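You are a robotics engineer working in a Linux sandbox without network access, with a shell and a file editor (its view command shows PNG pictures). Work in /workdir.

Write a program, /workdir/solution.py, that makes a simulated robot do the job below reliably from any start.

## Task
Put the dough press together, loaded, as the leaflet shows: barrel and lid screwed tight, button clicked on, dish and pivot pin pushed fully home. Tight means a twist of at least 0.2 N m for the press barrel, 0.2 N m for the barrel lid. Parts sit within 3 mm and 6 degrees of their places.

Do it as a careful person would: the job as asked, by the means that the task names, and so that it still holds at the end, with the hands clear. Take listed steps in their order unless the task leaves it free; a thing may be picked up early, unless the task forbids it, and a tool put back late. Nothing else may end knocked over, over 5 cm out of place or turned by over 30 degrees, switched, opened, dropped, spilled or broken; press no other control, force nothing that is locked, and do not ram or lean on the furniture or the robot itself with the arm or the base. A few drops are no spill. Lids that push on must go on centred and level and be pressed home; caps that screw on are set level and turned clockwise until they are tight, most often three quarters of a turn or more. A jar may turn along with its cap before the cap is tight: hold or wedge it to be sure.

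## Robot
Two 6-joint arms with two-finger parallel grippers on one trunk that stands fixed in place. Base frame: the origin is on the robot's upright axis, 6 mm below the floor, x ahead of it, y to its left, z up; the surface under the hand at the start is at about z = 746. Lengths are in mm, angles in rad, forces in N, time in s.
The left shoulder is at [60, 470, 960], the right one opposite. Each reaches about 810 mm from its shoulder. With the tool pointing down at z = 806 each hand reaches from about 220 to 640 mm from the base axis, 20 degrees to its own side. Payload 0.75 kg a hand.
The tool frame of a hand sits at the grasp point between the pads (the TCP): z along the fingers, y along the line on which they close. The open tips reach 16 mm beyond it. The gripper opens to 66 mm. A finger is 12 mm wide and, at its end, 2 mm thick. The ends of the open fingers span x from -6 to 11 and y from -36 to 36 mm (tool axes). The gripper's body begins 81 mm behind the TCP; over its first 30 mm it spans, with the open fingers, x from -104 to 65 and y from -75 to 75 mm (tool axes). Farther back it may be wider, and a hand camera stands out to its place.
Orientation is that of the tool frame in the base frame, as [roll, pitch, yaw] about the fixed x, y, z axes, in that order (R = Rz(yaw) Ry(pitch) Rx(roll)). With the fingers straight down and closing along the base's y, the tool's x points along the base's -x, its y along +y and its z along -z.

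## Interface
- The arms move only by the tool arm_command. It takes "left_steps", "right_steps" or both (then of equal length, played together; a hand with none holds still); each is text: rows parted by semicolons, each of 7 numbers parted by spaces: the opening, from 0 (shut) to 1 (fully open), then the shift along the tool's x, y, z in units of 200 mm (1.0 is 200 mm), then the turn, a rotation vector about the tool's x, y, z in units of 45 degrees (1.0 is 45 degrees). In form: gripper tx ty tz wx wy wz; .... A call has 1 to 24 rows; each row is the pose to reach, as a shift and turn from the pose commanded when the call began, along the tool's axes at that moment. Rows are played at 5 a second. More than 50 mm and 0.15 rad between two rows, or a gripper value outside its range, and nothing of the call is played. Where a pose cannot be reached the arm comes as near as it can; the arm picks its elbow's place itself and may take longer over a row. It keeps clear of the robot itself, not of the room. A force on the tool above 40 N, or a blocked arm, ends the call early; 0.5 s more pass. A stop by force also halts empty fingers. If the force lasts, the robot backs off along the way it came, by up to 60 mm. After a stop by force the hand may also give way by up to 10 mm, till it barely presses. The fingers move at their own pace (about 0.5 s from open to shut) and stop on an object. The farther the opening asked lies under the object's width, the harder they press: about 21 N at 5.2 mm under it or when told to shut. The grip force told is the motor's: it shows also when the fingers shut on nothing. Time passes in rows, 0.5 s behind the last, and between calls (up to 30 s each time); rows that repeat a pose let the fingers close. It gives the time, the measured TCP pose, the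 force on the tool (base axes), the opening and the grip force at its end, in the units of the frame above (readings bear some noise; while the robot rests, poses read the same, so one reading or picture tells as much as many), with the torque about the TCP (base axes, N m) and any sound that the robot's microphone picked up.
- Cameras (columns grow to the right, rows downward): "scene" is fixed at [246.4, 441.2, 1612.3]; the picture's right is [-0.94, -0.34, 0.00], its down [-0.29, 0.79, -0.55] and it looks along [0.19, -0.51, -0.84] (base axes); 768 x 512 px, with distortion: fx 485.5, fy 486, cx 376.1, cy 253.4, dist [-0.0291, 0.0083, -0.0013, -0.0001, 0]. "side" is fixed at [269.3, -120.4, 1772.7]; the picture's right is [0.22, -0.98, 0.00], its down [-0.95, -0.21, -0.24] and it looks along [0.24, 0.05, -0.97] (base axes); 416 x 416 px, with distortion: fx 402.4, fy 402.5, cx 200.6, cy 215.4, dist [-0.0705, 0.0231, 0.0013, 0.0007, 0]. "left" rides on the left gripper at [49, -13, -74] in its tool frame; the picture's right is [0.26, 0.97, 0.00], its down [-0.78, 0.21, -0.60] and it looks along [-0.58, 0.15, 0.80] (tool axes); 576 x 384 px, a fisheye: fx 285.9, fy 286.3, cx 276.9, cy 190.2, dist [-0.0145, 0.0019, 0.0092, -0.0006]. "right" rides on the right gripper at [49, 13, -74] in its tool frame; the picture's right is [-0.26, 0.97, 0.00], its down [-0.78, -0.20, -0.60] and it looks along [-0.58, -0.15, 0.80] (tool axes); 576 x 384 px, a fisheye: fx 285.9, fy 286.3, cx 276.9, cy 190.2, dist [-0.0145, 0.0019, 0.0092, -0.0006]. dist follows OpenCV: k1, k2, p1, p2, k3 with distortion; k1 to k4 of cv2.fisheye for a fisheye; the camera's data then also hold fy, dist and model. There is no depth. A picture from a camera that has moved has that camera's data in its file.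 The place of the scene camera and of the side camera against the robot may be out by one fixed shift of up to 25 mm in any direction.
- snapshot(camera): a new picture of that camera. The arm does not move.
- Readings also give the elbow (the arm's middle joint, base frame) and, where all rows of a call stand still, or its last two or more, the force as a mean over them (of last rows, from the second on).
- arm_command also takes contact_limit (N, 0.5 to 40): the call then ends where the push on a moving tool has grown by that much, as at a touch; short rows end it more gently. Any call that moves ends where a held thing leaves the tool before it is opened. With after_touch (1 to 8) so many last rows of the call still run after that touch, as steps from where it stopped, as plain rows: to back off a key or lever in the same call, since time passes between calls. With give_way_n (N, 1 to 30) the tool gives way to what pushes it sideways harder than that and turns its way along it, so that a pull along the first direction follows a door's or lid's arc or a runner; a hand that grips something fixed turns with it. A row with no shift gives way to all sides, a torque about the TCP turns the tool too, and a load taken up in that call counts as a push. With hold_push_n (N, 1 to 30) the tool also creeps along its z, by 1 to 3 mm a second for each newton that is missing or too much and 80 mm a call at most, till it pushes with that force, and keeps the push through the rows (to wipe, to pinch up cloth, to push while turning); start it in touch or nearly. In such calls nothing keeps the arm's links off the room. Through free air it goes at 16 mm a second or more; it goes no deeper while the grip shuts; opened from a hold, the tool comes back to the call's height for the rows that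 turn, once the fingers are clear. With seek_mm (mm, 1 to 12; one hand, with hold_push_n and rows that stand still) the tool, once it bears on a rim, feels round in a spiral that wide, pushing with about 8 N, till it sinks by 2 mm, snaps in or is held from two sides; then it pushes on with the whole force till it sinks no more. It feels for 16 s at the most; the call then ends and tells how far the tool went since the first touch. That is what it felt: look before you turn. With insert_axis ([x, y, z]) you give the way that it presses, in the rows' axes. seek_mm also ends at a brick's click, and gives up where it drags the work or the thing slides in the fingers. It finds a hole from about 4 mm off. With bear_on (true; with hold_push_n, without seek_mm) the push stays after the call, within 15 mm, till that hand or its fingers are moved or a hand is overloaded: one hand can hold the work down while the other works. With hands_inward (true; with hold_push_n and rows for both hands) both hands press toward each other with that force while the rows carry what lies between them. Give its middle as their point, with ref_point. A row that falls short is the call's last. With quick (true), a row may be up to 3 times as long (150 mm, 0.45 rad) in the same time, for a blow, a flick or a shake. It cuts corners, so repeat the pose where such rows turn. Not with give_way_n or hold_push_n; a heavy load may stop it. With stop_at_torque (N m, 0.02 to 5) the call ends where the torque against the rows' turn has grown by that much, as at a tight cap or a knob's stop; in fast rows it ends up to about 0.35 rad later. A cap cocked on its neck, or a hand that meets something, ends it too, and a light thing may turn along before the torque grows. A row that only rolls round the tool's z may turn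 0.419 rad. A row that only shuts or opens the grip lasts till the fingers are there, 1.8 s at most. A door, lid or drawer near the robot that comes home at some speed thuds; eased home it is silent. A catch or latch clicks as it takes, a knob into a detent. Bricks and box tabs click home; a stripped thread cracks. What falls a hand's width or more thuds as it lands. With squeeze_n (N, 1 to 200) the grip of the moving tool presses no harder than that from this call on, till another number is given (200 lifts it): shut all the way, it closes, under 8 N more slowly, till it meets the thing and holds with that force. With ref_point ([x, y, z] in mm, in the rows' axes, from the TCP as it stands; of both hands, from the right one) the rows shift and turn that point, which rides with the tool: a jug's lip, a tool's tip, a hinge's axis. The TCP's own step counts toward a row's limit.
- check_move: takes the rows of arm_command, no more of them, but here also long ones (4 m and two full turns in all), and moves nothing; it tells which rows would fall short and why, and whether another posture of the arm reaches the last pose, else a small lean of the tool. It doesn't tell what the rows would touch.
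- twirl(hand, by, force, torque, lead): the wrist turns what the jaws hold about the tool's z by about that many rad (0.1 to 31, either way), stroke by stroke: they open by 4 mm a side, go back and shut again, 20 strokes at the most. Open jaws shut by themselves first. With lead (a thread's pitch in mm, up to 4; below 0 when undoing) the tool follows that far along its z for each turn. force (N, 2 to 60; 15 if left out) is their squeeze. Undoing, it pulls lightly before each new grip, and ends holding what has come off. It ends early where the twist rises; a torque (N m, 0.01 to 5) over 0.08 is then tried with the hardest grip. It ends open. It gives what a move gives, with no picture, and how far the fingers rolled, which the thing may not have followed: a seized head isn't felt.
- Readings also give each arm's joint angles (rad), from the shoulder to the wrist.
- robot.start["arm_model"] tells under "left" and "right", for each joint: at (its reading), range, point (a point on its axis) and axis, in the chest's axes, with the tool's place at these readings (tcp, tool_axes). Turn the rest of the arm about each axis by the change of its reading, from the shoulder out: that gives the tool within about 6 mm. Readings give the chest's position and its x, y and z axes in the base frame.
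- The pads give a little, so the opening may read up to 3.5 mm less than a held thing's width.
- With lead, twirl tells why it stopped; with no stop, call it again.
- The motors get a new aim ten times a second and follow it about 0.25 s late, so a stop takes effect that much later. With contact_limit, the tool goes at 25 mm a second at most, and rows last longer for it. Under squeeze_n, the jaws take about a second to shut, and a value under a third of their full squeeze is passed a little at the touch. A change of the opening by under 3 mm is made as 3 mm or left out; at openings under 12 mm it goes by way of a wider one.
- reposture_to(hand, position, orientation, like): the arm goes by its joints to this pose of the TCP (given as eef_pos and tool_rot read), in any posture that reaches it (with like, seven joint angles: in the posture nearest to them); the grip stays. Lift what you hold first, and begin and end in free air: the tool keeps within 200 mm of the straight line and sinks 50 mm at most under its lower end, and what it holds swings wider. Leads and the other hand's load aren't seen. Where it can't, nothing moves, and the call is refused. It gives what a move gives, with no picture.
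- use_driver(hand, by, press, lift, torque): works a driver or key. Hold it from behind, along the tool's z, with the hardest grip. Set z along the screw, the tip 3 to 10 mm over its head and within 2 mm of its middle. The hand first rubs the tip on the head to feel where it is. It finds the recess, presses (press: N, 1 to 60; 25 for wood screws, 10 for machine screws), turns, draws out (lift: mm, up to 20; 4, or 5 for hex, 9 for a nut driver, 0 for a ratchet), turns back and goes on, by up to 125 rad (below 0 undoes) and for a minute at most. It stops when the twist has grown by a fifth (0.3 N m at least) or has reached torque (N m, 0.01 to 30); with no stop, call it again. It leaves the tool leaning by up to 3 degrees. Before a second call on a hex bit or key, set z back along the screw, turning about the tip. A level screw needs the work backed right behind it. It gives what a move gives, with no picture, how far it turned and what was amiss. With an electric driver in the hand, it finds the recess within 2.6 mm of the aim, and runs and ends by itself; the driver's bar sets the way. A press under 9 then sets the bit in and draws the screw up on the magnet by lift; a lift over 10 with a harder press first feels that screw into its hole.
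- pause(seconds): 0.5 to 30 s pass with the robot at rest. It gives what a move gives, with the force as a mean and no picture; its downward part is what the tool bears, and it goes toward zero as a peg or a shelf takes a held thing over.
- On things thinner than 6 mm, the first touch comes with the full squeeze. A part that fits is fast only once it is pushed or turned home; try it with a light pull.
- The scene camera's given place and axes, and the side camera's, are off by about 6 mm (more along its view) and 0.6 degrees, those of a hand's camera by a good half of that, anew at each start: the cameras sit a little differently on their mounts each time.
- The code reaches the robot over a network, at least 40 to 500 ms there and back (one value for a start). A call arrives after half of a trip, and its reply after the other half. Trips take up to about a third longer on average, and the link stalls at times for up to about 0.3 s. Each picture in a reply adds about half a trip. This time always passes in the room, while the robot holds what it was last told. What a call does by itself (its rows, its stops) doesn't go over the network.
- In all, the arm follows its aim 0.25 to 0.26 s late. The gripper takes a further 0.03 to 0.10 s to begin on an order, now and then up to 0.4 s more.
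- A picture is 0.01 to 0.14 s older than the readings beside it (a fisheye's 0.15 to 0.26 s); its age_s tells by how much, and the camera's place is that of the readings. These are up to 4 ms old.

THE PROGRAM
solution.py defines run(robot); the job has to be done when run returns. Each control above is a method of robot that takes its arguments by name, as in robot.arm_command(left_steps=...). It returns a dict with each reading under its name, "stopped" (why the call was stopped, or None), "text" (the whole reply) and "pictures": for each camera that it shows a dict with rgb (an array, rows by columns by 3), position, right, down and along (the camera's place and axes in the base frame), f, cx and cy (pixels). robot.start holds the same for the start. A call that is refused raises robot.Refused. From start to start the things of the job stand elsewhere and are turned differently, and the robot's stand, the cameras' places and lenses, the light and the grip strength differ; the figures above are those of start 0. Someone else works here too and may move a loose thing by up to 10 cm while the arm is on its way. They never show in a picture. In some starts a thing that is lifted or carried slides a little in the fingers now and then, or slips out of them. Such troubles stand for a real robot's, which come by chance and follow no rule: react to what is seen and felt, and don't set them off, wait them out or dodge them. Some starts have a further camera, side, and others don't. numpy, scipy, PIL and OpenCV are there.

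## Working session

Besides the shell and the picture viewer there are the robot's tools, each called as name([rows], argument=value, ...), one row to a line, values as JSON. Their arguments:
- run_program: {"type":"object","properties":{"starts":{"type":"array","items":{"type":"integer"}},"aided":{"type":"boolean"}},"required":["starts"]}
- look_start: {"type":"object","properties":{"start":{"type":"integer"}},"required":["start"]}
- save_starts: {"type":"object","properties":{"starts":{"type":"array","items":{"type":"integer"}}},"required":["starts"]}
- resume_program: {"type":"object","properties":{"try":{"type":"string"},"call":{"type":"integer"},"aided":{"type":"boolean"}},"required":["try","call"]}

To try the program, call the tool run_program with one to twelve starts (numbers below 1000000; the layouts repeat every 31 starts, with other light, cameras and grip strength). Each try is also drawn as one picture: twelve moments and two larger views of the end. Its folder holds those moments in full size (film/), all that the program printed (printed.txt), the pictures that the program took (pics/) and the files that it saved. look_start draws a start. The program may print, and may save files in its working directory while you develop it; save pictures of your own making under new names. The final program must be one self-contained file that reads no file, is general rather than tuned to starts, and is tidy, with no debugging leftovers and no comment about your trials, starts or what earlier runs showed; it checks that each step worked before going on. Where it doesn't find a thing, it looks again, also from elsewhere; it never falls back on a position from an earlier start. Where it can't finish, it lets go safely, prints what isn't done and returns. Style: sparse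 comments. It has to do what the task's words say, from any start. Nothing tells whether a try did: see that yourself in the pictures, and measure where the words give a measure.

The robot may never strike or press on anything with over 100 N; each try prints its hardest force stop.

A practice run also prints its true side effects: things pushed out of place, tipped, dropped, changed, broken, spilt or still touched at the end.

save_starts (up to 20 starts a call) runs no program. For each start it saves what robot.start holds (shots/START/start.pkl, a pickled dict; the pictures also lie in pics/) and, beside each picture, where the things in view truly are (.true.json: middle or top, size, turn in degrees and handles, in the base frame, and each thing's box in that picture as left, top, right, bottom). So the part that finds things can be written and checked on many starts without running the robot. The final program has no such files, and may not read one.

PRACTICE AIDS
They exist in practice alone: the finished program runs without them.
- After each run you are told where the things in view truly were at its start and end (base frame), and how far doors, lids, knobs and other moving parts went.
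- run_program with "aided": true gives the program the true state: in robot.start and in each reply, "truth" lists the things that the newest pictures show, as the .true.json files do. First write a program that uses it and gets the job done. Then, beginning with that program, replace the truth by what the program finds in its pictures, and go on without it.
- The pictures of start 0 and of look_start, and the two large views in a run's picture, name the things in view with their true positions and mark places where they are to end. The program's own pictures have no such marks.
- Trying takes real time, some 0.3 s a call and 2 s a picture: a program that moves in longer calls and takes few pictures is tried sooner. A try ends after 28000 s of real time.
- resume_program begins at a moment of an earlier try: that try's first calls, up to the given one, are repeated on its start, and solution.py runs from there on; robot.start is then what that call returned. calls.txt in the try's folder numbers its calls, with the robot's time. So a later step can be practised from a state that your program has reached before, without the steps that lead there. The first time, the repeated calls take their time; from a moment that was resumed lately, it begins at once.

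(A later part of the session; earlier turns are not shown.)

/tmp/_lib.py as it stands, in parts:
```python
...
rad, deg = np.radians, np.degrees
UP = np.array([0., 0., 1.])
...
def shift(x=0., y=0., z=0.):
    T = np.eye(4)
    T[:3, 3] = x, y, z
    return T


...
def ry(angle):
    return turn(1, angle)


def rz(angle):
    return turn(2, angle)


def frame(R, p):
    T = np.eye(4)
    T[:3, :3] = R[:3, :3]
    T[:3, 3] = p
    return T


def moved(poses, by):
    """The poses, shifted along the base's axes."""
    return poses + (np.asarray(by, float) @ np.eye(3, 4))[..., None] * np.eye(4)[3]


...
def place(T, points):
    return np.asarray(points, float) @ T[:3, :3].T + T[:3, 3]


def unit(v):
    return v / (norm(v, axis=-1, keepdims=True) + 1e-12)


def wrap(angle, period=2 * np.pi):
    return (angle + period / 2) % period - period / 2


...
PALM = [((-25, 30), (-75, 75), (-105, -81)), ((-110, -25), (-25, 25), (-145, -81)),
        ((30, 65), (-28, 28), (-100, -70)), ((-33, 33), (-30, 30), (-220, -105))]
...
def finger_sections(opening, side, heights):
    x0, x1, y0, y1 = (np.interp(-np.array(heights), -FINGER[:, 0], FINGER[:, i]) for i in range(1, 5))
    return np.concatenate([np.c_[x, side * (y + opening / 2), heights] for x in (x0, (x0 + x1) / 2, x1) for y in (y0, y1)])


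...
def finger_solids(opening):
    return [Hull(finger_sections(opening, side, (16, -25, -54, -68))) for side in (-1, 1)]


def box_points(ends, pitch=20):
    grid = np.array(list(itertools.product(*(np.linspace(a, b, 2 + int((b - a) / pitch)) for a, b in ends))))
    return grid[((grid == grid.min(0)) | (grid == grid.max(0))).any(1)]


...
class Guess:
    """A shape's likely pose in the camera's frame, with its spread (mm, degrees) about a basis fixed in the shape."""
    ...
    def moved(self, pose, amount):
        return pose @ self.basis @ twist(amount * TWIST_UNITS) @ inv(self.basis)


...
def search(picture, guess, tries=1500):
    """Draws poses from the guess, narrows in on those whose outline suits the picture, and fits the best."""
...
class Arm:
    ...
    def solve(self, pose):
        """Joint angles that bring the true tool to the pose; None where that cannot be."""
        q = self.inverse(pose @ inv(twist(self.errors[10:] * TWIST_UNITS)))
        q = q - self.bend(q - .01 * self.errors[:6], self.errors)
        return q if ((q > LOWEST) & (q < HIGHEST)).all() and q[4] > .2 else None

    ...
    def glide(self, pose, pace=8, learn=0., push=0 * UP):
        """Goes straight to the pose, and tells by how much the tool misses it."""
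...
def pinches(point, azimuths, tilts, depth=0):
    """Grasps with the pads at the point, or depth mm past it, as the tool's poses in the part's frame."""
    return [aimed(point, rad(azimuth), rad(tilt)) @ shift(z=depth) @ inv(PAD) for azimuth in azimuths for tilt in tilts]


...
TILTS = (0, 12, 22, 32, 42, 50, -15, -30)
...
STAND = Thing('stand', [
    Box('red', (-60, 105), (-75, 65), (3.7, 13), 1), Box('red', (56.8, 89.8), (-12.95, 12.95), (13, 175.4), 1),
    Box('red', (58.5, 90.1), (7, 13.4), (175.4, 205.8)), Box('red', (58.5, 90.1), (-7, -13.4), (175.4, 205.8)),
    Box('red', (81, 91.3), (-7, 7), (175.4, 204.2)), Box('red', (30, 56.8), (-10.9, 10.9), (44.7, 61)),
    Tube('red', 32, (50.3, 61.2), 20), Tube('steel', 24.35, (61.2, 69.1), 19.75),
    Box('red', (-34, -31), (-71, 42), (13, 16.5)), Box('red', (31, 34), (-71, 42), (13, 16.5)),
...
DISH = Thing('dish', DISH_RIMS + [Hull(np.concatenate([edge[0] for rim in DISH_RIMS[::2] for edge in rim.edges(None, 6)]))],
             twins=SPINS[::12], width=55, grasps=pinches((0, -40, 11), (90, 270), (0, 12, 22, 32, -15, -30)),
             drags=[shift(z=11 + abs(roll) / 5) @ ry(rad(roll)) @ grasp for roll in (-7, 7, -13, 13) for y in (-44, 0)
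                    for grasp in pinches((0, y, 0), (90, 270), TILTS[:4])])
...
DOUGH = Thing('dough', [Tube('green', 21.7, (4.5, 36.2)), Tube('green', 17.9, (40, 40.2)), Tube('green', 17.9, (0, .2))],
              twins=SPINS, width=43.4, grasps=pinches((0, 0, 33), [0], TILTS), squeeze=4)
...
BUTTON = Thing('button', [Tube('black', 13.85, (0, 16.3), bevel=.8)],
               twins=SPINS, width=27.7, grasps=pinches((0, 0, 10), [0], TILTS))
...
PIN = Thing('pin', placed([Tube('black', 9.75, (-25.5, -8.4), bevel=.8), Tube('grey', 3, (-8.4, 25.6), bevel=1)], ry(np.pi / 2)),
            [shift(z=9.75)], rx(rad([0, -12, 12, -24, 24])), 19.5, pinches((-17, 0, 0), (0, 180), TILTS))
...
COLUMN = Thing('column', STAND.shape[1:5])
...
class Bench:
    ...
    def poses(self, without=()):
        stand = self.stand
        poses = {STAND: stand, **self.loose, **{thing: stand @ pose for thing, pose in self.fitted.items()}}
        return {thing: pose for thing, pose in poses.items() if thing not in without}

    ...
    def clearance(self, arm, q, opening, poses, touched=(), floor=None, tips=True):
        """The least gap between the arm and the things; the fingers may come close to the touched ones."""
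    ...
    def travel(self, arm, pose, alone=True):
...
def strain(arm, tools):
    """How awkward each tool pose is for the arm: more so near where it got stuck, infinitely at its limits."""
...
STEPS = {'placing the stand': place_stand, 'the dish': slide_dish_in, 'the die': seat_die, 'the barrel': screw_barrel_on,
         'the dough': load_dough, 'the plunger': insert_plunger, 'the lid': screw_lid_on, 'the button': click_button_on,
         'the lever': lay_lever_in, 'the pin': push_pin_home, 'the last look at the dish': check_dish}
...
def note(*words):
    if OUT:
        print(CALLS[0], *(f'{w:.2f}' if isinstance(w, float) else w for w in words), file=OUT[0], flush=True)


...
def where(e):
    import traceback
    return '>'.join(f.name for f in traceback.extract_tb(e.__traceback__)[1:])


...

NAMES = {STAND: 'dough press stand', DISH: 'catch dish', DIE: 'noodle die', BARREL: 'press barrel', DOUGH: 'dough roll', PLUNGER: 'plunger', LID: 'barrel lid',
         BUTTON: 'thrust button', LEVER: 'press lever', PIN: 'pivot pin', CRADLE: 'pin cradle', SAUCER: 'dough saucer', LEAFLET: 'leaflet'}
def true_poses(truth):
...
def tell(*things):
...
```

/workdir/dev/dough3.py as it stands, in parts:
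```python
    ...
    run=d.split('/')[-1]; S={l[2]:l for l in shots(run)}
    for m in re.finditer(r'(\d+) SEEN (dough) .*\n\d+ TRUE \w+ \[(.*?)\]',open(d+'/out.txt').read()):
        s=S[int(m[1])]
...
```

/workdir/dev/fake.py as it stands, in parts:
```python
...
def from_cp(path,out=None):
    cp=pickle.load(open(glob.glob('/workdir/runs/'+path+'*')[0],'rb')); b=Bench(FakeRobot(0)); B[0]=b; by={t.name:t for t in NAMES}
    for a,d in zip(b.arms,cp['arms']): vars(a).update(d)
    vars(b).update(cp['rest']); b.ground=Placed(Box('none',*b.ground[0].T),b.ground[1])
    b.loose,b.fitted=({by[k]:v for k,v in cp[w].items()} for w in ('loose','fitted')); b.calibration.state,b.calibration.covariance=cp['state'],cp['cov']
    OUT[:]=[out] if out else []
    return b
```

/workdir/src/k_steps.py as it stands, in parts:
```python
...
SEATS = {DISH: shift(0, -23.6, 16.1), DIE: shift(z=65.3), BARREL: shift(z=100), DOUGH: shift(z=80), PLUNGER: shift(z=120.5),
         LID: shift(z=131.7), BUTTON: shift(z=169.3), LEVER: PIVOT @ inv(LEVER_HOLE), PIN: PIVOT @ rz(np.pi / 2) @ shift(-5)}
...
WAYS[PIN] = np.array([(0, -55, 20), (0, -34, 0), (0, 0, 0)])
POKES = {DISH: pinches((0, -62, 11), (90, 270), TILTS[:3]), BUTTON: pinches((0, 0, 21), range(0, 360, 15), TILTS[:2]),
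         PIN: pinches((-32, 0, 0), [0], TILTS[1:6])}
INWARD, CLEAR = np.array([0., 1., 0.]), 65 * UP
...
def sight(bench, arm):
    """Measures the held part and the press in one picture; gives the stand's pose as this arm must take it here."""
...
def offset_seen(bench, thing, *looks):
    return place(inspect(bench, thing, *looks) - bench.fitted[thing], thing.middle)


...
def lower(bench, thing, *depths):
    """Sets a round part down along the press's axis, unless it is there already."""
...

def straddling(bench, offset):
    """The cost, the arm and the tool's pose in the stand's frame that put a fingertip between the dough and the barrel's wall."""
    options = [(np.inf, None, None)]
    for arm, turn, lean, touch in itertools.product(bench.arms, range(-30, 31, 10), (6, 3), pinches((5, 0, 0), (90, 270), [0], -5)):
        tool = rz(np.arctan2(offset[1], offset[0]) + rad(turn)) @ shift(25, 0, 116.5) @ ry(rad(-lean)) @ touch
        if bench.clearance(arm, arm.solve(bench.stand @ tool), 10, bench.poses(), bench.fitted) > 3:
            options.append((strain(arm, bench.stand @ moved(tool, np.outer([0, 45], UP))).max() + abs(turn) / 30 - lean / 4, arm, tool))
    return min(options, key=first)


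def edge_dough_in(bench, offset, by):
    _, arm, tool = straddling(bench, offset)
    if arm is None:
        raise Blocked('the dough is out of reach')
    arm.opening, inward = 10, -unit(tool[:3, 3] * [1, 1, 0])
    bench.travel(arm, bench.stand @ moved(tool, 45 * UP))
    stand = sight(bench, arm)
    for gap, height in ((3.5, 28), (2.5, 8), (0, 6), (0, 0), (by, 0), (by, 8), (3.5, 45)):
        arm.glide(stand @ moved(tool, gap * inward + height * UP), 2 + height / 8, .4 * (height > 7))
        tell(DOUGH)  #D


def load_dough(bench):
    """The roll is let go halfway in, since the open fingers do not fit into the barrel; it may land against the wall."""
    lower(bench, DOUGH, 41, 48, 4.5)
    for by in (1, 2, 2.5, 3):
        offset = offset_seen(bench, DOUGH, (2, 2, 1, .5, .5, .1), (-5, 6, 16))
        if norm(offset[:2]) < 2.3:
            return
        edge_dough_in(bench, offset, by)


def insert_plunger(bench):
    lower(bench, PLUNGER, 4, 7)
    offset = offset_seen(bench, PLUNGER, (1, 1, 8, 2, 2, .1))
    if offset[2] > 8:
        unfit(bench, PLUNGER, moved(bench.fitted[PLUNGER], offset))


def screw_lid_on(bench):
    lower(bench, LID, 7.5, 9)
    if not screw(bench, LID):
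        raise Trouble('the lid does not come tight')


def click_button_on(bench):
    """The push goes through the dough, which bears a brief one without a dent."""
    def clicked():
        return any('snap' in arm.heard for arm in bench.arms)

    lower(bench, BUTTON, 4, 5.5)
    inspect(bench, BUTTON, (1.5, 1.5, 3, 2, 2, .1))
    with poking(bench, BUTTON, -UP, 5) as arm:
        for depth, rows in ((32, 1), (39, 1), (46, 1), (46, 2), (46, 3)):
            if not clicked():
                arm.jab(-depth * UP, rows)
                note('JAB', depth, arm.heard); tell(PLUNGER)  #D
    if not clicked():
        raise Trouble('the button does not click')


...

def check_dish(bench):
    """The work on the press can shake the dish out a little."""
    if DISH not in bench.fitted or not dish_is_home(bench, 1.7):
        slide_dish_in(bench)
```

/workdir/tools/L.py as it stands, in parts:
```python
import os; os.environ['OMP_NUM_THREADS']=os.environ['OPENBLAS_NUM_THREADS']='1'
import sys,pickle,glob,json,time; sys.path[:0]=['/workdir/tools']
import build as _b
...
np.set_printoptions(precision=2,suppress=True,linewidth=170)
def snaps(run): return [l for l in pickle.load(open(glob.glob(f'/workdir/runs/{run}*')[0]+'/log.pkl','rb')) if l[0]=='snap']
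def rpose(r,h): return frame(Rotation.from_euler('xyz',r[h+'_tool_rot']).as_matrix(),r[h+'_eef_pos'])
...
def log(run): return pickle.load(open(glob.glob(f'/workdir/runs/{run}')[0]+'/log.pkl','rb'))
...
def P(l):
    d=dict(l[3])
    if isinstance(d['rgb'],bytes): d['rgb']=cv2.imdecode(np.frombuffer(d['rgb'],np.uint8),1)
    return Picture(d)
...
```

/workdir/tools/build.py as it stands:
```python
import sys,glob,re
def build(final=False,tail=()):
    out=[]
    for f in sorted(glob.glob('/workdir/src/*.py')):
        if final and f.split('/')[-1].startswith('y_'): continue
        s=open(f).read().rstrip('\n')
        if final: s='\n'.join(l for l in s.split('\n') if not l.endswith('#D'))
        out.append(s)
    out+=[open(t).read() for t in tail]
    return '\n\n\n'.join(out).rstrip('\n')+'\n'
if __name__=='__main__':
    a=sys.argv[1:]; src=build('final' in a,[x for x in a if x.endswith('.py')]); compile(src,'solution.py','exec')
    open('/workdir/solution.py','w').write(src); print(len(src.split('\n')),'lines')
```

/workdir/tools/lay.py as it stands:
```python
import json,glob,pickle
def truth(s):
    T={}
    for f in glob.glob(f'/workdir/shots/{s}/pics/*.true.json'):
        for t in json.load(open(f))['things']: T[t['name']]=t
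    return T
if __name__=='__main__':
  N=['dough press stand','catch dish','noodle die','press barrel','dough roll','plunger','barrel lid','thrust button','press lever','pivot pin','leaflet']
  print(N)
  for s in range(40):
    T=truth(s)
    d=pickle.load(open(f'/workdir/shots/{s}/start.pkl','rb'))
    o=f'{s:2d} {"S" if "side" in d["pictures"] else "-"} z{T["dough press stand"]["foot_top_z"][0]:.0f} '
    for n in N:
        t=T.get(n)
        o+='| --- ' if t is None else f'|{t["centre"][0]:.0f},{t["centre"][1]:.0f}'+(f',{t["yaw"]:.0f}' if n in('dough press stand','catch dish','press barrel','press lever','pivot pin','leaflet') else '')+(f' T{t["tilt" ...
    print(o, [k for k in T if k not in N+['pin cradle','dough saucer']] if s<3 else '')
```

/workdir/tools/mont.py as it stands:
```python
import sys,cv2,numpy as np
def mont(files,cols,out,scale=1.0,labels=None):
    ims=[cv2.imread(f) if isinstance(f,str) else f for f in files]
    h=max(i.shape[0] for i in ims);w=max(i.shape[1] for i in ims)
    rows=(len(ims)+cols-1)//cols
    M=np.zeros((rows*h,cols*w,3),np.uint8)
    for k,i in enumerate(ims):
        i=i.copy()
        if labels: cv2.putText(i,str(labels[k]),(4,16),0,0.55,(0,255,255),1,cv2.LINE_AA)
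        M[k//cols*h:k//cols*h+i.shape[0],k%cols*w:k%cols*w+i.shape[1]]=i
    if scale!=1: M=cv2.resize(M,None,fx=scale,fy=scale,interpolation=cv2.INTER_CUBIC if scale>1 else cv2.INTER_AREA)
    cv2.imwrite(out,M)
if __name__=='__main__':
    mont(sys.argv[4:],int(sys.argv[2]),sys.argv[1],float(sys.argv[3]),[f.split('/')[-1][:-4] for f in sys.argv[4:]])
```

```bash
cd /workdir && grep "TRUE stand" runs/079_start150/out.txt | cut -c1-60 | uniq -f1; grep "glide" runs/079_start150/out.txt | sed -n '22,130p' | sed 's/ glide left//; s/\] \[[^F]*F/] F/; s/\] \[[^w]*w/] w/' | tr -s ' ' | cut -c1-90
```

```text
414 TRUE stand [359.04  68.28 748.  ] -115.00 tilt 0
436 TRUE stand [358.04  64.28 748.  ] -115.00 tilt 0
524 TRUE stand [357.04  62.28 748.  ] -115.00 tilt 0
450 [377.25 86.04 909.28] miss [-0.25 0.73 0.89] F [ 0.6 -0.5 3. ] w 10.10 
451 [377.78 86.88 889.28] miss [-0.14 -1.03 -0.01] F [-0.5 0.1 2.6] w 10.10 
452 [379.11 88.99 887.28] miss [ 0.45 -1.03 1.62] F [ 6.9 -10.2 -0.1] w 10.10 
453 [379.11 88.99 881.28] miss [-0.03 0.47 0.12] F [ 0.3 -1.1 3.9] w 10.10 
454 [376.72 85.17 881.28] miss [ 0.74 1.55 -0.63] F [-5.7 11.6 0. ] w 10.10 
455 [376.72 85.18 889.28] miss [ 0.84 -0.04 -1.58] F [ 1.9 -0.5 -5. ] w 10.10 
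456 [377.25 86.06 926.28] miss [ 0.32 1.06 -0.48] F [-0.6 0. -4.4] w 10.10 
461 [340.51 56.47 909.15] miss [ 0.64 -0.46 0.48] F [ 0.8 -2. 3.4] w 10.40 
462 [339.59 56.16 889.15] miss [-0.69 -0.82 1.12] F [ 0.9 -0.3 3.7] w 10.40 
463 [337.27 55.25 887.14] miss [ 0.73 -0.22 0.22] F [ 2.2 -2.2 4.1] w 10.70 
464 [337.27 55.27 881.14] miss [0.74 0.05 0.3 ] F [ 1.9 -1.3 3. ] w 10.70 
465 [339.13 56. 881.14] miss [-1.12 -0.89 -0.54] F [-6.6 9.2 0. ] w 10.40 
466 [339.13 55.98 889.14] miss [ 0.17 -0.83 1.53] F [-1.1 0.6 -5. ] w 10.40 
467 [340.51 56.41 926.15] miss [ 0.09 0.23 -1.39] F [ 0.7 -0.9 -4.2] w 10.40 
472 [340.71 73.38 908.97] miss [-1.19 -0.67 0.21] F [ 0.8 -2.1 3.3] w 9.90 
473 [339.75 73.78 888.98] miss [-0.07 -0.22 0.07] F [ 0.5 -2. 3.4] w 9.90 
474 [337.37 74.57 886.98] miss [ 1.31 0.08 -0.45] F [ 7.3 -9.6 -2.1] w 9.90 
475 [337.37 74.59 880.98] miss [0.22 0.13 0.65] F [ 2.3 -2. 2.3] w 10.10 
476 [341.65 73.21 880.97] miss [-1.15 -1.04 -0.07] F [-8.1 9.4 -1. ] w 9.90 
477 [341.65 73.17 888.97] miss [-0.17 -0.78 -0.14] F [ 0.4 -2.5 -4.6] w 9.90 
478 [340.72 73.29 925.97] miss [-0.15 0.23 -1.28] F [-0.8 -0.4 -4.6] w 9.90 
483 [375.79 43.65 909. ] miss [-0.9 -0.32 -1.75] F [ 1.2 -2.5 4.1] w 9.40 
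484 [376.28 42.87 888.99] miss [ 0.27 -0.05 1.71] F [ 1.4 -2. 3.2] w 9.40 
485 [377.43 40.66 886.99] miss [-0.08 1.56 -1.02] F [-6.8 9.1 -0.7] w 9.40 
486 [377.44 40.69 880.99] miss [ 0.33 0.83 -1.04] F [0.2 1. 3. ] w 9.40 
487 [377.44 40.69 880.99] miss [ 0.11 1.24 -2. ] F [1.4 1. 1.7] w 9.40 
488 [377.43 40.65 888.99] miss [ 0.11 0.77 -2.02] F [ 0.4 1.3 -4.9] w 9.60 
489 [375.77 43.57 926. ] miss [ 0.97 1.92 -0.29] F [-0.2 -0.7 -4.1] w 9.40 
494 [385.62 52.42 908.96] miss [-0.03 0.62 0.09] F [ 0.8 -2. 2.8] w 9.60 
495 [386.45 52. 888.96] miss [ 0.11 -0.18 -0.48] F [0.2 0.1 3.9] w 9.60 
496 [388.56 50.68 886.95] miss [-0.81 -0.45 -0.59] F [-7.8 10.7 -0.4] w 9.90 
497 [388.55 50.71 880.95] miss [-0.48 -0.19 0.09] F [ 1.2 -0.5 4.2] w 10.10 
498 [384.74 53.1 880.97] miss [ 0.62 0.58 -0.12] F [ 7.5 -10.3 -1.1] w 9.60 
499 [384.75 53.06 888.97] miss [ 0.39 -0.27 -1.99] F [-0.4 0.4 -4.6] w 9.60 
500 [385.64 52.33 925.96] miss [ 0.29 -0.25 -0.39] F [ 0. 1.3 -4.2] w 9.60 
505 [343.09 78.53 909.73] miss [-0.62 -0.41 -0.42] F [ 0.8 -1.9 3. ] w 10.40 
506 [342.24 79.11 889.73] miss [ 0.57 -0.54 0.52] F [ 0.8 -0.8 3.6] w 10.40 
507 [340.1 80.4 887.74] miss [1.2 0.15 1.11] F [ 6.9 -10.2 -0.7] w 10.40 
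508 [340.1 80.42 881.74] miss [0.82 0.32 1.55] F [ 1.1 -0.8 3. ] w 10.70 
509 [340.96 79.91 881.74] miss [-0.05 0.32 -0.04] F [-6.4 8.6 0. ] w 10.10 
510 [340.95 79.88 889.74] miss [-0.07 0.56 -0.6 ] F [ 0.6 -0.3 -5. ] w 10.40 
511 [343.08 78.46 926.73] miss [-0.68 -0.6 1.71] F [-0.2 1.1 -3.7] w 10.40 
516 [356.35 41.73 908.55] miss [-0.28 0.17 -0.72] F [ 1.2 -2. 3.6] w 10.40 
517 [356.05 40.77 888.55] miss [-0.32 0.59 0.02] F [ 1.1 -2.1 2.3] w 10.40 
518 [355.29 38.39 886.55] miss [1.46 0.49 0.42] F [-6.4 8.7 0.2] w 10.40 
519 [355.29 38.38 880.55] miss [1.67 0.08 0.7 ] F [ 1.9 -0.8 3.4] w 10.90 
520 [356.66 42.67 880.55] miss [-0.39 -1.12 1.01] F [ 6.9 -10.5 -2. ] w 10.40 
521 [356.66 42.68 888.55] miss [ 0.89 -0.39 1.63] F [ 2.1 -3.2 -4. ] w 10.40 
522 [356.35 41.74 925.55] miss [-0.14 0.11 0.14] F [ 0.3 0.2 -4.3] w 10.40 
527 [355.95 87.22 909.4 ] miss [-0.41 0.63 -1.05] F [ 1.3 -0.9 3.3] w 9.60 
528 [355.73 88.17 889.4 ] miss [ 0.45 -0.74 1. ] F [ 0.8 -1.3 3.3] w 9.60 
529 [355.04 90.56 887.39] miss [-0.15 -0.66 1.1 ] F [ 7.3 -10.9 -0.5] w 9.90 
530 [355.06 90.56 881.39] miss [ 0.45 -0.46 0.89] F [ 0.1 -1.8 4.3] w 9.60 
531 [355.62 88.64 881.39] miss [ 0.19 0.76 -1.34] F [-6.1 8.8 -0.3] w 9.60 
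532 [355.59 88.64 889.39] miss [0.2 0.07 0.21] F [ 0.3 0.9 -4.1] w 9.60 
533 [355.9 87.24 926.4 ] miss [-0.6 -0.14 -0.21] F [-0.2 1.2 -4.4] w 9.60 
538 [357.09 87.5 909.33] miss [ 0.25 -0.01 0.71] F [ 2. -1.6 3.3] w 9.60 
539 [356.92 88.43 889.33] miss [ 0.66 -0.88 0.56] F [ 0.3 -0.9 3. ] w 9.60 
540 [356.35 90.86 887.32] miss [ 0.33 -0.23 -1.25] F [ 6.5 -10.8 -0.6] w 9.90 
541 [356.37 90.84 881.32] miss [ 0.83 -0.12 0.65] F [ 0.8 -1.3 3.2] w 9.60 
542 [357.41 86.47 881.34] miss [ 0.5 -0.03 -0.37] F [-6.3 8.9 0.2] w 9.40 
543 [357.38 86.48 889.34] miss [-0.2 0.06 -2.16] F [ 0. 1.1 -4.7] w 9.60 
544 [357.03 87.54 926.33] miss [-0.04 -0.81 -1.15] F [-0.4 -0.5 -4. ] w 9.60 
549 [369.59 40.07 909.05] miss [-0.79 -0.03 0.99] F [ 1. -2. 3.4] w 10.40 
550 [369.89 39.23 889.05] miss [-0.66 0.77 -1.5 ] F [-0.6 0.8 2.7] w 10.40 
551 [370.51 36.82 887.04] miss [-1.16 1.18 -0.59] F [-5.8 6.3 1.1] w 10.40 
552 [370.53 36.86 881.04] miss [-0.45 -0.15 0.41] F [-0.6 2.1 2.3] w 10.40 
553 [370.53 36.86 881.04] miss [-0.45 -0.15 -0.09] F [-0.3 0.6 2.4] w 10.40 
554 [370.5 36.8 889.03] miss [-0.66 0.31 0.72] F [-0.8 1.1 -5.6] w 10.40 
555 [369.53 39.96 926.05] miss [-0.81 -1.28 0.71] F [ 1.7 -2.2 -4.3] w 10.40 
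560 [340.77 52.39 909.12] miss [0.46 0.03 1.21] F [ 1.2 -2.7 3.2] w 9.90 
561 [339.87 51.97 889.12] miss [ 0.34 -0.51 -0.67] F [ 0.9 -1.7 1.9] w 9.90 
562 [337.65 50.81 887.12] miss [ 1.07 0.24 -0.51] F [ 8.2 -10.2 -0.3] w 9.90 
563 [337.65 50.83 881.12] miss [0.87 0.11 1.13] F [ 1.2 -1.4 3.6] w 9.90 
564 [341.63 52.92 881.13] miss [-0.81 -0.16 0.4 ] F [-4.8 6.4 0.1] w 9.90 
565 [341.64 52.9 889.13] miss [ 0.16 -0.12 -0.87] F [ 0. 0.5 -6.1] w 9.90 
566 [340.78 52.36 926.12] miss [-0.22 0.8 0.64] F [-0.9 0.4 -5. ] w 9.90 
571 [387. 70.32 909.28] miss [ 1.04 -0.2 0.66] F [ 1.2 -1.1 3.9] w 10.40 
572 [387.95 70.59 889.28] miss [-0.36 0.28 0.21] F [ 1.3 -1. 2.3] w 10.40 
573 [390.36 71.23 887.28] miss [-0.37 0.46 -0.2 ] F [-6.3 6.1 0.5] w 10.40 
574 [390.36 71.23 881.28] miss [0.25 0.06 0.48] F [ 1.1 -2.3 2.9] w 10.40 
575 [389.39 70.98 881.28] miss [ 0.22 1.1 -1.03] F [ 1.7 -2.9 3.7] w 10.40 
576 [389.4 70.97 889.28] miss [ 0.8 0.03 -0.37] F [ 2.2 -2.4 -3.3] w 10.40 
577 [387.01 70.31 926.28] miss [ 1.18 0.55 -0.72] F [ 0.6 0.9 -5.1] w 10.40 
582 [369.26 39.77 909. ] miss [-0.23 -0.6 0.45] F [ 1.2 -1.7 3. ] w 10.40 
583 [369.54 38.92 889. ] miss [0.36 0.21 0.9 ] F [ 1.9 -1.8 3.5] w 10.40 
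584 [370.12 36.5 886.98] miss [-0.12 0.13 -0.1 ] F [-5. 8. 1.3] w 10.70 
585 [370.13 36.54 880.98] miss [-0.32 0.08 0.48] F [ 1.4 -1.2 2.3] w 10.40 
586 [369.1 40.92 881.01] miss [ 0.4 -0.61 0.25] F [ 6.5 -10.6 -0.3] w 10.40 
587 [369.08 40.87 889.01] miss [ 0.4 0.55 -1.34] F [ 0.1 0. -4.7] w 10.40 
588 [369.22 39.66 926. ] miss [-1.26 -0.17 -1.01] F [ 0.1 -0.1 -5.3] w 10.40 
593 [356.28 87.05 909.2 ] miss [-0.23 1.05 -0.87] F [-1.2 1.3 2.5] w 9.60 
594 [356.07 87.98 889.2 ] miss [ 0.85 -0.31 0.81] F [-0.3 0. 2.5] w 9.60 
595 [355.38 90.38 887.2 ] miss [ 0.92 0.07 -0.59] F [ 7.4 -10.4 -0.7] w 9.60 
596 [355.4 90.37 881.2 ] miss [0.52 0.27 0.71] F [0.2 0.4 4.7] w 9.60 
597 [355.95 88.45 881.2 ] miss [1.26 0.61 1.58] F [-6.1 8.7 0.1] w 9.60 
598 [355.93 88.46 889.2 ] miss [0.97 0.11 0.09] F [-0.2 0.6 -4.3] w 9.60 
599 [356.23 87.08 926.2 ] miss [ 0.39 -0.72 0.31] F [-0.9 0.9 -5.6] w 9.60 
604 [386.66 69.45 909.53] miss [-0.1 0.77 0.22] F [ 2.5 -1.3 3.3] w 10.40 
605 [387.6 69.71 889.53] miss [ 0.72 -0.5 -0.44] F [ 0.3 -1.4 3.7] w 10.40 
606 [390.04 70.27 887.53] miss [-0.91 -0.36 0.25] F [-5.4 7.1 0.3] w 10.40 
607 [390.03 70.28 881.53] miss [-0.61 -0.55 0.33] F [-1.2 -0.3 3.4] w 10.40 
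608 [385.64 69.27 881.54] miss [1.58 0.81 1.04] F [ 6.9 -8.4 -1.2] w 10.40 
609 [385.65 69.26 889.54] miss [0.04 0.81 0.64] F [ 0.5 1. -4.6] w 10.40 
610 [386.68 69.42 926.53] miss [-1.06 -0.27 -1.96] F [-1.2 0.6 -4.8] w 10.40 
```

```bash
cd /workdir && python3 dev/doughs2.py '074*,070*,067*,062*,061*,060*' 2>&1 | head -8; grep -B1 -A3 "^435 travel" runs/079_start150/out.txt | cut -c1-150
```

```text
tilt first(2) last(2) relaxed(x y z tilt w) fallen(2) end(2)
[-5.78 -0.7   0.16 -0.86  0.13 -0.61  0.07 37.38  0.07 38.62  0.06  0.    0.   -0.21]
[7.01 0.7  0.7  0.8  0.9  0.99 0.98 1.74 0.31 0.9  1.39 1.54 1.46 1.46]
feed [-0.16 -0.02] [0.94 1.11]
relax [ 0.25 -0.06] [0.56 0.39]
fall [ 0.68 -0.07] [1.49 1.71]
later [-0.06 -0.22] [0.61 0.87]
-0.11001646188673116 0.297677260287885
434 TRUE dough [ -1.1  -1.7 100. ] yaw -38 tilt 0 [ 80. 120.]
435 travel left [353.16  76.57 962.39] q [-0.94  0.55  1.1   0.01  1.59 -0.06] vias 0 miss [-0.62  0.48 -0.08] w 66.00 
436   fit ['stand'] score 0.90 n 249 moved [ 0.24 -3.36 -0.03] [ 0.11 -0.08 -0.85]
436   fit ['dough'] score 0.90 n 56 moved [-0.83  2.12  0.49] [-0.07 -0.06 -0.  ]
436 SEEN dough [-1.58 -1.68  0.49] [ 0.08 -0.04  0.  ] 0.90
```

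```bash
cd /workdir && cat > dev/dough4.py <<'EOF'
import sys,re; sys.path.insert(0,'/workdir/tools')
from L import *
order=list(SEATS); t=DOUGH; seat=SEATS[t]; R=[]
for d in sorted(sum((glob.glob('/workdir/runs/'+g) for g in sys.argv[1].split(',')),[])):
    run=d.split('/')[-1]; LG=log(run); S={l[2]:l for l in LG if l[0]=='snap'}; text=open(d+'/out.txt').read()
    ms=list(re.finditer(r'(\d+) SEEN (dough) ',text))
    if not ms or 'CHECKPOINT check_dish' not in text: continue
    s=S[int(ms[-1][1])]; st=s[8][0]['pose']; bl=[(finger_solids(s[5]),inv(s[6])),(STAND.shape,st)]+[(o.shape,st@SEATS[o]) for o in order[:order.index(t)]]
    f=search(P(s),Guess(t.shape,st@seat,(2,2,1,.5,.5,.1),frame(seat.T,t.middle),bl)); o=place(inv(st)@f.pose,t.middle)[:2]
    T={m[1]:float(m[2]) for m in re.finditer(r'CHECKPOINT (\w+) ([\d.]+)',text)}; rows=[]
    for l in LG:
        if l[0]!='move': continue
        r=l[5]; Q={x['name']:x for x in r.get('truth',[])}
        if 'dough roll' in Q and 'dough press stand' in Q and 'press barrel' in Q:
            W=true_poses(Q)[STAND]; rows.append([r['t'],*((np.array(Q['dough roll']['centre'])-Q['press barrel']['centre'])@W[:3,:2])])
    rows=np.array(rows); g=lambda a,b:rows[(rows[:,0]>T[a]-2)&(rows[:,0]<T[b]),1:].mean(0)
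    R.append([o,g('load_dough','insert_plunger'),g('insert_plunger','screw_lid_on'),g('click_button_on','check_dish')])
R=np.array(R); print(len(R))
for k in (1,2,3): D=R[:,k]-R[:,0]; print(k,np.nanmean(D,0),np.nanstd(D,0),np.sort(norm(D,axis=1))[-6:])
print(np.c_[norm(R[:,0],axis=1),norm(R[:,3],axis=1)][np.argsort(norm(R[:,0],axis=1))].round(1).T)
EOF
python3 dev/dough4.py '074*,070*,067*,062*' 2>&1 | grep -v Warn
```

```text
45
1 [0.33 0.08] [0.43 0.44] [1.05 1.07 1.07 1.1  1.11 1.14]
2 [0.38 0.06] [0.38 0.34] [0.99 1.01 1.07 1.09 1.27 1.32]
3 [0.36 0.  ] [0.43 0.39] [1.   1.03 1.2  1.2  1.22 1.32]
[[0.1 0.2 0.4 0.7 0.7 0.7 0.8 0.9 1.  1.1 1.2 1.2 1.3 1.4 1.4 1.5 1.8 1.8 1.9 1.9 2.  2.  2.1 2.1 2.2 2.2 2.3 2.4 2.5 2.5 2.6 2.6 2.6 2.6 2.7 2.7 2.7 2.8 2.9 3.  3.1
  3.1 3.2 3.3 3.6]
 [0.1 0.  1.3 1.  0.2 1.  1.1 1.1 0.3 0.9 1.  1.3 1.4 1.9 1.4 2.  2.7 2.  2.2 2.2 1.5 2.7 2.2 2.4 2.5 2.2 2.3 2.4 2.8 2.1 3.5 2.6 2.4 2.9 2.3 3.4 2.3 2.2 2.5 2.5 2.9
  2.9 3.1 3.  3.2]]
```

```bash
cd /workdir && python3 - <<'EOF'
import sys; sys.path.insert(0,'tools')
s=open('src/k_steps.py').read()
a,b=s.index('def straddling'),s.index('def insert_plunger')
s=s[:a]+'''def straddling(bench, offset):
    """The cost, the arm and the tool's pose in the stand's frame that put a fingertip between the dough and the barrel's wall."""
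    options = []
    for arm, turn, lean, touch in itertools.product(bench.arms, range(-30, 31, 10), (6, 3), POKES[DOUGH]):
        tool = rz(np.arctan2(offset[1], offset[0]) + rad(turn)) @ shift(25, 0, 116.5) @ ry(rad(-lean)) @ touch
        passed = bench.stand @ moved(tool, np.outer([0, 100], UP))
        if bench.clearance(arm, arm.solve(passed[0]), STRADDLE, bench.poses(), bench.fitted) > 3:
            options.append((strain(arm, passed).max() + abs(turn) / 30 - lean / 4, arm, tool))
    return min(options, key=first, default=[np.inf])


def edge_dough_in(bench, arm, tool, by):
    arm.opening, inward = STRADDLE, -unit(tool[:3, 3] * [1, 1, 0])
    bench.travel(arm, bench.stand @ moved(tool, 3 * inward + 100 * UP))
    arm.glide(bench.stand @ moved(tool, 4 * inward + 42 * UP), 10, .4)
    stand = sight(bench, arm)
    for gap, height in ((3.5, 28), (2.5, 8), (0, 6), (0, 0), (by, 0), (by, 8), (3, 30)):
        arm.glide(stand @ moved(tool, gap * inward + height * UP), 2 + height / 8, .4 * (height > 7))
        tell(DOUGH)  #D
    arm.glide(arm.haven, 10, .3)


def load_dough(bench):
    """The roll is let go halfway in, since the open fingers do not fit into the barrel, and then edged to the middle."""
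    lower(bench, DOUGH, 41, 48, 4.5)
    for by in (1.3, 2.2, 3, None):
        offset = offset_seen(bench, DOUGH, (2, 2, 1, .5, .5, .1), (-5, 6, 16))
        cost, *reach = straddling(bench, offset)
        if norm(offset[:2]) < 2 or cost == np.inf or not by:
            return
        edge_dough_in(bench, *reach, by)


'''+s[b:]
s=s.replace('''POKES = {DISH: pinches((0, -62, 11), (90, 270), TILTS[:3]), BUTTON: pinches((0, 0, 21), range(0, 360, 15), TILTS[:2]),
         PIN: pinches((-32, 0, 0), [0], TILTS[1:6])}''','''STRADDLE = 10
POKES = {DISH: pinches((0, -62, 11), (90, 270), TILTS[:3]), DOUGH: pinches((STRADDLE / 2, 0, 0), (90, 270), [0], -5),
         BUTTON: pinches((0, 0, 21), range(0, 360, 15), TILTS[:2]), PIN: pinches((-32, 0, 0), [0], TILTS[1:6])}''')
open('src/k_steps.py','w').write(s)
EOF
cat > dev/t_drag.py <<'EOF'
def dough_off(bench):
    return offset_seen(bench, DOUGH, (2, 2, 1, .5, .5, .1), (-5, 6, 16)) * [1, 1, 0]

def experiment(bench):
    off = dough_off(bench)
    for n, th in enumerate((200, 0, 150, 30, 180, 330, 90, 270)):
        edge_dough_in(bench, *straddling(bench, off)[1:], 1.3); new = dough_off(bench)
        note('CENTRED', off, norm(off), '->', new, norm(new))
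        edge_dough_in(bench, *straddling(bench, -place(rz(rad(th)), (1, 0, 0)))[1:], 5); off = dough_off(bench)
for k in list(STEPS)[5:]: del STEPS[k]
def _once(bench):
    try: experiment(bench)
    except Exception as e: note('ERR', repr(e), where(e))
STEPS['x'] = _once
EOF
python3 dev/plan_all.py 9; python3 tools/build.py dev/t_run.py dev/t_drag.py
```

```text
9 ok 6+16s sim 730 [368 -24 -98] S S . dis(l-0 0.1) die(l-22 0.3) <bar bar(l45 0.8) ~bar bar(l-135 0.8) dou(l-12 0.2) plu(l-12 0.2) lid(r-12 0.2) but(l-22 0.2) lev(r15 0.5) pin(r-12 0.3)
2464 lines
```

resume_program(try="074_start146", call=466, aided=true)

```text
start 146: the program ran to its end; ended at 1380 s after 236 calls; force stops 0; side effects: none; picture: runs/080_start146/film.png
truly, at the start (base frame, mm): dough press stand middle [486.0, 87.0, 841.0], turned 91.0 degrees; catch dish middle [377.0, 326.0, 747.0], turned -98.0 degrees; noodle die middle [270.0, 254.0, 746.0], turned 124.0 degrees; dough roll middle [505.0, 271.0, 763.0], turned -106.0 degrees; plunger middle [362.0, -61.0, 767.0], turned 121.0 degrees; press lever middle [519.0, -200.0, 750.0], turned -109.0 degrees; pivot pin middle [375.0, -186.0, 752.0], turned -129.0 degrees; press barrel middle [307.0, 105.0, 767.0], turned -83.0 degrees; barrel lid middle [264.0, -122.0, 748.0], turned -63.0 degrees; thrust button middle [377.0, 201.0, 747.0], turned -122.0 degrees; blue tiffin tin middle [492.0, -456.0, 759.0], turned -5.0 degrees; pink tray middle [286.0, -533.0, 753.0], turned -95.0 degrees; tiffin lid middle [477.0, -616.0, 752.0], turned -95.0 degrees; pin cradle middle [372.0, -185.0, 746.0], turned -128.0 degrees; dough saucer middle [505.0, 271.0, 745.0], turned -106.0 degrees
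truly, at the end (base frame, mm): dough press stand middle [426.0, 89.0, 841.0], turned -41.0 degrees; catch dish middle [398.0, 90.0, 762.0], turned -41.0 degrees; noodle die middle [413.0, 107.0, 811.0], turned -12.0 degrees; dough roll middle [410.0, 106.0, 838.0], turned -134.0 degrees; plunger middle [387.0, -105.0, 767.0], turned 105.0 degrees; press lever middle [519.0, -200.0, 750.0], turned -109.0 degrees; pivot pin middle [375.0, -186.0, 752.0], turned -129.0 degrees; press barrel middle [412.0, 108.0, 839.0], turned -129.0 degrees; barrel lid middle [264.0, -122.0, 748.0], turned -63.0 degrees; thrust button middle [330.0, 267.0, 747.0], turned -2.0 degrees; blue tiffin tin middle [492.0, -456.0, 759.0], turned -5.0 degrees; folded teal t-shirt middle [484.0, 544.0, 768.0]; pink tray middle [286.0, -533.0, 753.0], turned -95.0 degrees; folded grey t-shirt middle [478.0, 538.0, 748.0]; tiffin lid middle [477.0, -616.0, 752.0], turned -95.0 degrees; dough saucer middle [505.0, 271.0, 745.0], turned -106.0 degrees
```

```bash
cd /workdir && grep "CENTRED\|ERR\|STOP" runs/080_start146/out.txt | cut -c1-170; grep "TRUE stand" runs/080_start146/out.txt | cut -c1-60 | uniq -f1; grep "fit \['stand" runs/080_start146/out.txt | awk '{print $5}' | sort -n | head -5; grep glide runs/080_start146/out.txt | sed 's/.*F \[//; s/\].*//' | awk '{print $3}' | sort -n | tail -4
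```

```text
484 CENTRED [-2.94  1.85  0.  ] 3.48 -> [0.85 0.46 0.  ] 0.96
510 CENTRED [-3.44  0.63  0.  ] 3.49 -> [-3.35  0.59  0.  ] 3.41
540 CENTRED [1.79 0.57 0.  ] 1.87 -> [-0.28  0.46  0.  ] 0.54
568 CENTRED [-1.84  2.43  0.  ] 3.05 -> [-1.12  1.36  0.  ] 1.76
594 CENTRED [-0.6   1.56  0.  ] 1.67 -> [0.38 0.12 0.  ] 0.40
626 CENTRED [-1.2   0.15  0.  ] 1.21 -> [-0.21 -0.04  0.  ] 0.22
656 CENTRED [ 0.86 -0.15  0.  ] 0.87 -> [-0.47 -0.03  0.  ] 0.47
686 CENTRED [-1.89  1.67  0.  ] 2.52 -> [-1.08  0.58  0.  ] 1.22
469 TRUE stand [412.3  107.53 738.  ] -41.00 tilt 0
0.83
0.85
0.86
0.86
0.87
4.3
5.1
5.6
15.7
```

```bash
cd /workdir && awk '$1>=484 && $1<=512' runs/080_start146/out.txt | grep -v "TRUE" | cut -c1-160; grep glide runs/080_start146/out.txt | grep " 15.7\]"
```

```text
484   fit ['stand'] score 0.95 n 414 moved [ 0.87 -1.05 -0.16] [-0.15  0.   -0.04]
484   fit ['dough'] score 0.69 n 59 moved [ 0.96 -0.23  0.7 ] [-0.04 -0.07  0.  ]
484 SEEN dough [0.85 0.46 0.7 ] [ 0.01 -0.08  0.  ] 0.69
484 CENTRED [-2.94  1.85  0.  ] 3.48 -> [0.85 0.46 0.  ] 0.96
485 travel left [428.51  91.44 971.65] q [-0.81  0.55  1.06  0.01  1.4   1.51] vias 1 miss [-0.75 -0.57  0.26] w 10.50 
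486 glide left [427.84  92.19 913.65] miss [ 0.39 -0.68  0.53] [ 0.05  0.08 -0.03] F [ 0.2 -1.   2.4] [ 0.14  0.21 -0.02] w 10.50 
487   fit ['stand'] score 0.86 n 392 moved [-0.65 -0.15  0.11] [-0.3  -0.02 -0.09]
488 glide left [427.45  92.48 899.86] miss [-0.07 -0.62  0.09] [ 0.16 -0.12  0.17] F [ 1.7 -1.   3.4] [0.15 0.18 0.03] w 10.50 
489 glide left [428.12  91.63 879.87] miss [-0.12 -0.19  0.36] [-0.08 -0.2   0.05] F [-0.2 -0.7  3.2] [0.17 0.19 0.05] w 10.50 
490 glide left [429.78  89.75 877.88] miss [-0.57  0.6   0.25] [ 0.07 -0.03  0.11] F [-7.9  7.8 -0.4] [-0.22 -0.11  0.02] w 10.50 
491 glide left [429.78  89.72 871.88] miss [-0.21  0.74  1.35] [-0.19  0.29  0.05] F [-1.7 -0.1  3.5] [0.25 0.16 0.02] w 10.70 
492 glide left [426.46  93.46 871.86] miss [ 0.67 -0.11  0.39] [-0.14  0.17  0.05] F [ 8.1 -8.5 -0.8] [0.14 0.16 0.02] w 10.30 
493 glide left [426.46  93.5  879.86] miss [-0.02  0.81 -0.47] [0.09 0.42 0.05] F [ 0.1 -1.2 -4.6] [-0.18 -0.16  0.04] w 10.50 
494 glide left [427.78  92.12 901.87] miss [-0.04  1.03 -1.79] [ 0.1   0.18 -0.06] F [ 0.8  0.8 -5.1] [-0.22 -0.14  0.  ] w 10.50 
495 glide left [428.51  91.44 971.65] miss [ 0.43 -0.16  0.44] [-0.21  0.15 -0.03] F [ 3.1 -2.5 -3.5] [-0.18 -0.13  0.03] w 10.50 
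496 travel left [398.7  114.61 949.07] q [-0.82  0.56  1.12 -0.01  1.52  0.02] vias 1 miss [-3.23  0.2  -0.54] w 66.00 
497   fit ['stand'] score 0.89 n 380 moved [-0.21  0.63 -0.18] [0.11 0.14 0.12]
497   fit ['dough'] score 0.75 n 47 moved [-2.16  2.71  0.07] [-0.06 -0.07  0.  ]
497 SEEN dough [-3.44  0.63  0.06] [ 0.   -0.09  0.  ] 0.75
498 travel left [398.06 132.8  971.64] q [-0.8   0.51  1.14  0.01  1.57 -1.44] vias 0 miss [0.36 0.95 1.11] w 10.30 
499 glide left [398.58 131.95 913.64] miss [ 0.66 -0.46  0.77] [-0.03 -0.3   0.11] F [ 0.6 -1.6  3.8] [ 0.2   0.18 -0.04] w 10.30 
500   fit ['stand'] score 0.89 n 382 moved [-1.46  0.05  0.2 ] [-0.01  0.37 -0.07]
501 glide left [397.93 132.46 899.92] miss [-0.76  0.25  0.33] [-0.02 -0.   -0.33] F [ 1.2 -2.3  3.1] [0.23 0.12 0.02] w 10.30 
502 glide left [397.28 133.31 879.92] miss [ 0.52 -1.12  1.  ] [-0.2  -0.14  0.01] F [ 0.7 -1.   3.7] [0.21 0.17 0.02] w 10.30 
503 glide left [395.97 135.44 877.93] miss [ 1.31 -2.15  2.  ] [-0.11 -0.07  0.07] F [ 8.4 -9.5  0.4] [ 0.14  0.15 -0.01] w 10.30 
504 glide left [395.93 135.44 871.93] miss [ 2.14 -3.22  6.63] [-0.77 -0.72  0.13] F [ 0.1 -2.1 15.7] [-0.83 -1.11 -0.02] w 10.30 
505 glide left [396.61 134.33 871.92] miss [ 1.27 -1.92  6.95] [-0.68 -0.65  0.13] F [-7.9  8.3  5.6] [-0.66 -0.77 -0.04] w 10.30 
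506 glide left [396.66 134.33 879.92] miss [ 0.32 -0.16  2.41] [-0.11 -0.08  0.24] F [-0.6  1.  -3.4] [-0.2  -0.16  0.01] w 10.30 
507 glide left [397.69 132.88 901.92] miss [-0.4  -0.38 -2.55] [0.3  0.23 0.01] F [ 0.1 -0.6 -3.9] [-0.22 -0.17 -0.01] w 10.30 
508 glide left [398.06 132.8  971.64] miss [ 1.56  0.66 -0.1 ] [ 0.13 -0.24 -0.28] F [ 0.4 -0.9 -5. ] [-0.22 -0.15 -0.04] w 10.30 
509 travel left [398.52 115.1  949.06] q [-0.82  0.56  1.13 -0.01  1.52  0.02] vias 0 miss [ 1.43 -0.98 -1.07] w 65.80 
510   fit ['stand'] score 0.95 n 414 moved [-0.31 -0.28 -0.32] [-0.05  0.1  -0.04]
510   fit ['dough'] score 0.91 n 54 moved [-2.11  2.63  0.34] [-0.05 -0.07  0.  ]
510 SEEN dough [-3.35  0.59  0.34] [ 0.01 -0.09  0.  ] 0.91
510 CENTRED [-3.44  0.63  0.  ] 3.49 -> [-3.35  0.59  0.  ] 3.41
511 travel left [389.89 125.13 971.63] q [-0.81  0.51  1.13 -0.01  1.58  1.51] vias 0 miss [0.17 0.06 0.7 ] w 9.60 
512 glide left [390.72 124.57 913.63] miss [-0.77 -0.17  0.69] [-0.09  0.04 -0.03] F [ 0.9 -0.6  3.7] [0.13 0.21 0.01] w 9.60 
504 glide left [395.93 135.44 871.93] miss [ 2.14 -3.22  6.63] [-0.77 -0.72  0.13] F [ 0.1 -2.1 15.7] [-0.83 -1.11 -0.02] w 10.30 
```

```bash
cd /workdir && python3 - <<'EOF'
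s=open('src/k_steps.py').read()
a,b=s.index('def straddling'),s.index('def load_dough')
s=s[:a]+'''def straddling(bench, offset):
    """The cost, arm, opening and tool pose, in the stand's frame, that put a fingertip between the dough and the barrel's wall."""
    options, side = [], np.arctan2(offset[1], offset[0])
    for arm, opening, turn, lean in itertools.product(bench.arms, (10, 36), range(-30, 31, 10), (6, 9)):
        for touch in pinches((opening / 2, 0, 0), (90, 270), [0], -5):
            tool = rz(side + rad(turn)) @ shift(25, 0, 116.5) @ ry(rad(-lean)) @ touch
            passed = bench.stand @ moved(tool, np.outer([-12, 100], UP))
            gap = bench.clearance(arm, arm.solve(passed[0]), opening, bench.poses(), bench.fitted)
            if gap > 3:
                options.append((strain(arm, passed).max() + (turn / 25) ** 2 + lean / 8 - min(gap, 10) / 4, arm, opening, tool))
    return min(options, key=first, default=[np.inf])


def edge_dough_in(bench, arm, opening, tool, by):
    arm.opening, inward = opening, -unit(tool[:3, 3] * [1, 1, 0])
    bench.travel(arm, bench.stand @ moved(tool, 3 * inward + 100 * UP))
    arm.glide(bench.stand @ moved(tool, 4 * inward + 42 * UP), 10, .4)
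    stand = sight(bench, arm)
    for gap, height in ((3.5, 28), (2.5, 8), (0, 6), (0, 0), (by, 0), (by, 8), (3, 30)):
        arm.glide(stand @ moved(tool, gap * inward + height * UP), 2 + height / 8, .4 * (height > 7))
        tell(DOUGH)  #D
    arm.glide(arm.haven, 10, .3)


'''+s[b:]
s=s.replace('''STRADDLE = 10
POKES = {DISH: pinches((0, -62, 11), (90, 270), TILTS[:3]), DOUGH: pinches((STRADDLE / 2, 0, 0), (90, 270), [0], -5),
         BUTTON: pinches((0, 0, 21), range(0, 360, 15), TILTS[:2]), PIN: pinches((-32, 0, 0), [0], TILTS[1:6])}''','''POKES = {DISH: pinches((0, -62, 11), (90, 270), TILTS[:3]), BUTTON: pinches((0, 0, 21), range(0, 360, 15), TILTS[:2]),
         PIN: pinches((-32, 0, 0), [0], TILTS[1:6])}''')
open('src/k_steps.py','w').write(s)
EOF
cat > dev/wedge.py <<'EOF'
import sys; sys.path.insert(0,'/workdir/dev')
from fake import *
from collections import Counter
FINE=np.concatenate([box_points(e,2) for e in PALM])
C={}
for f in sorted(glob.glob('/workdir/runs/0[67]*/cp_*load_dough.pkl'))[::5]:
    b=from_cp(f[len('/workdir/runs/'):])
    for th in range(0,360,15):
        c,*r=straddling(b,place(rz(rad(th)),(1,0,0)))
        if c==np.inf: C.setdefault(th,[]).append((None,99,99)); continue
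        arm,w,tool=r
        F=np.concatenate([finger_sections(w,s,np.arange(-81,16,3)) for s in (-1,1)])
        C.setdefault(th,[]).append(((w,abs(round(deg(wrap(np.arctan2(tool[1,3],tool[0,3])-rad(th))))),round(deg(np.arccos(-tool[2,2])))),COLUMN.gap(np.eye(4),place(shift(z=-10)@tool,FINE)),COLUMN.gap(np.eye(4),place(tool,F))))
for th,v in C.items(): print(th,Counter(k for k,_,_ in v).most_common(),'%.1f %.1f'%(min(c for _,c,_ in v),min(c for _,_,c in v)))
EOF
time python3 dev/wedge.py
```

```text
0 [((10, 7, 9), 15)] 4.2 7.1
15 [((10, 3, 9), 15)] 4.0 5.8
30 [((10, 27, 9), 15)] 3.8 4.5
45 [(None, 15)] 99.0 99.0
60 [((10, 27, 6), 9), (None, 5), ((36, 35, 9), 1)] -3.2 33.2
75 [((36, 25, 6), 14), ((10, 17, 9), 1)] -3.1 25.2
90 [((36, 15, 6), 14), ((36, 25, 6), 1)] 14.9 25.1
105 [((36, 5, 6), 14), ((36, 15, 6), 1)] 9.7 25.2
120 [((36, 5, 6), 9), ((10, 7, 6), 6)] 12.1 25.2
135 [((10, 17, 6), 6), ((36, 15, 6), 6), ((36, 5, 6), 3)] 9.2 25.2
150 [((36, 5, 6), 15)] 8.0 31.0
165 [((36, 5, 6), 15)] 10.3 38.4
180 [((36, 5, 6), 15)] 15.7 43.8
195 [((36, 5, 6), 15)] 10.3 38.4
210 [((36, 5, 6), 15)] 9.9 34.1
225 [((36, 5, 6), 9), ((36, 15, 6), 6)] 9.6 25.2
240 [((36, 5, 6), 14), ((10, 7, 6), 1)] 12.1 25.2
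255 [((36, 5, 6), 14), ((36, 15, 6), 1)] 9.7 25.2
270 [((36, 15, 6), 14), ((36, 25, 6), 1)] 11.9 25.1
285 [((36, 25, 6), 15)] 9.7 25.2
300 [((10, 27, 6), 11), ((36, 35, 9), 2), (None, 2)] -3.2 33.2
315 [(None, 15)] 99.0 99.0
330 [((10, 27, 9), 15)] 3.8 4.5
345 [((10, 3, 9), 12), ((10, 17, 9), 3)] 4.0 5.8
real	0m35.839s
user	0m35.447s
sys	0m0.120s
```

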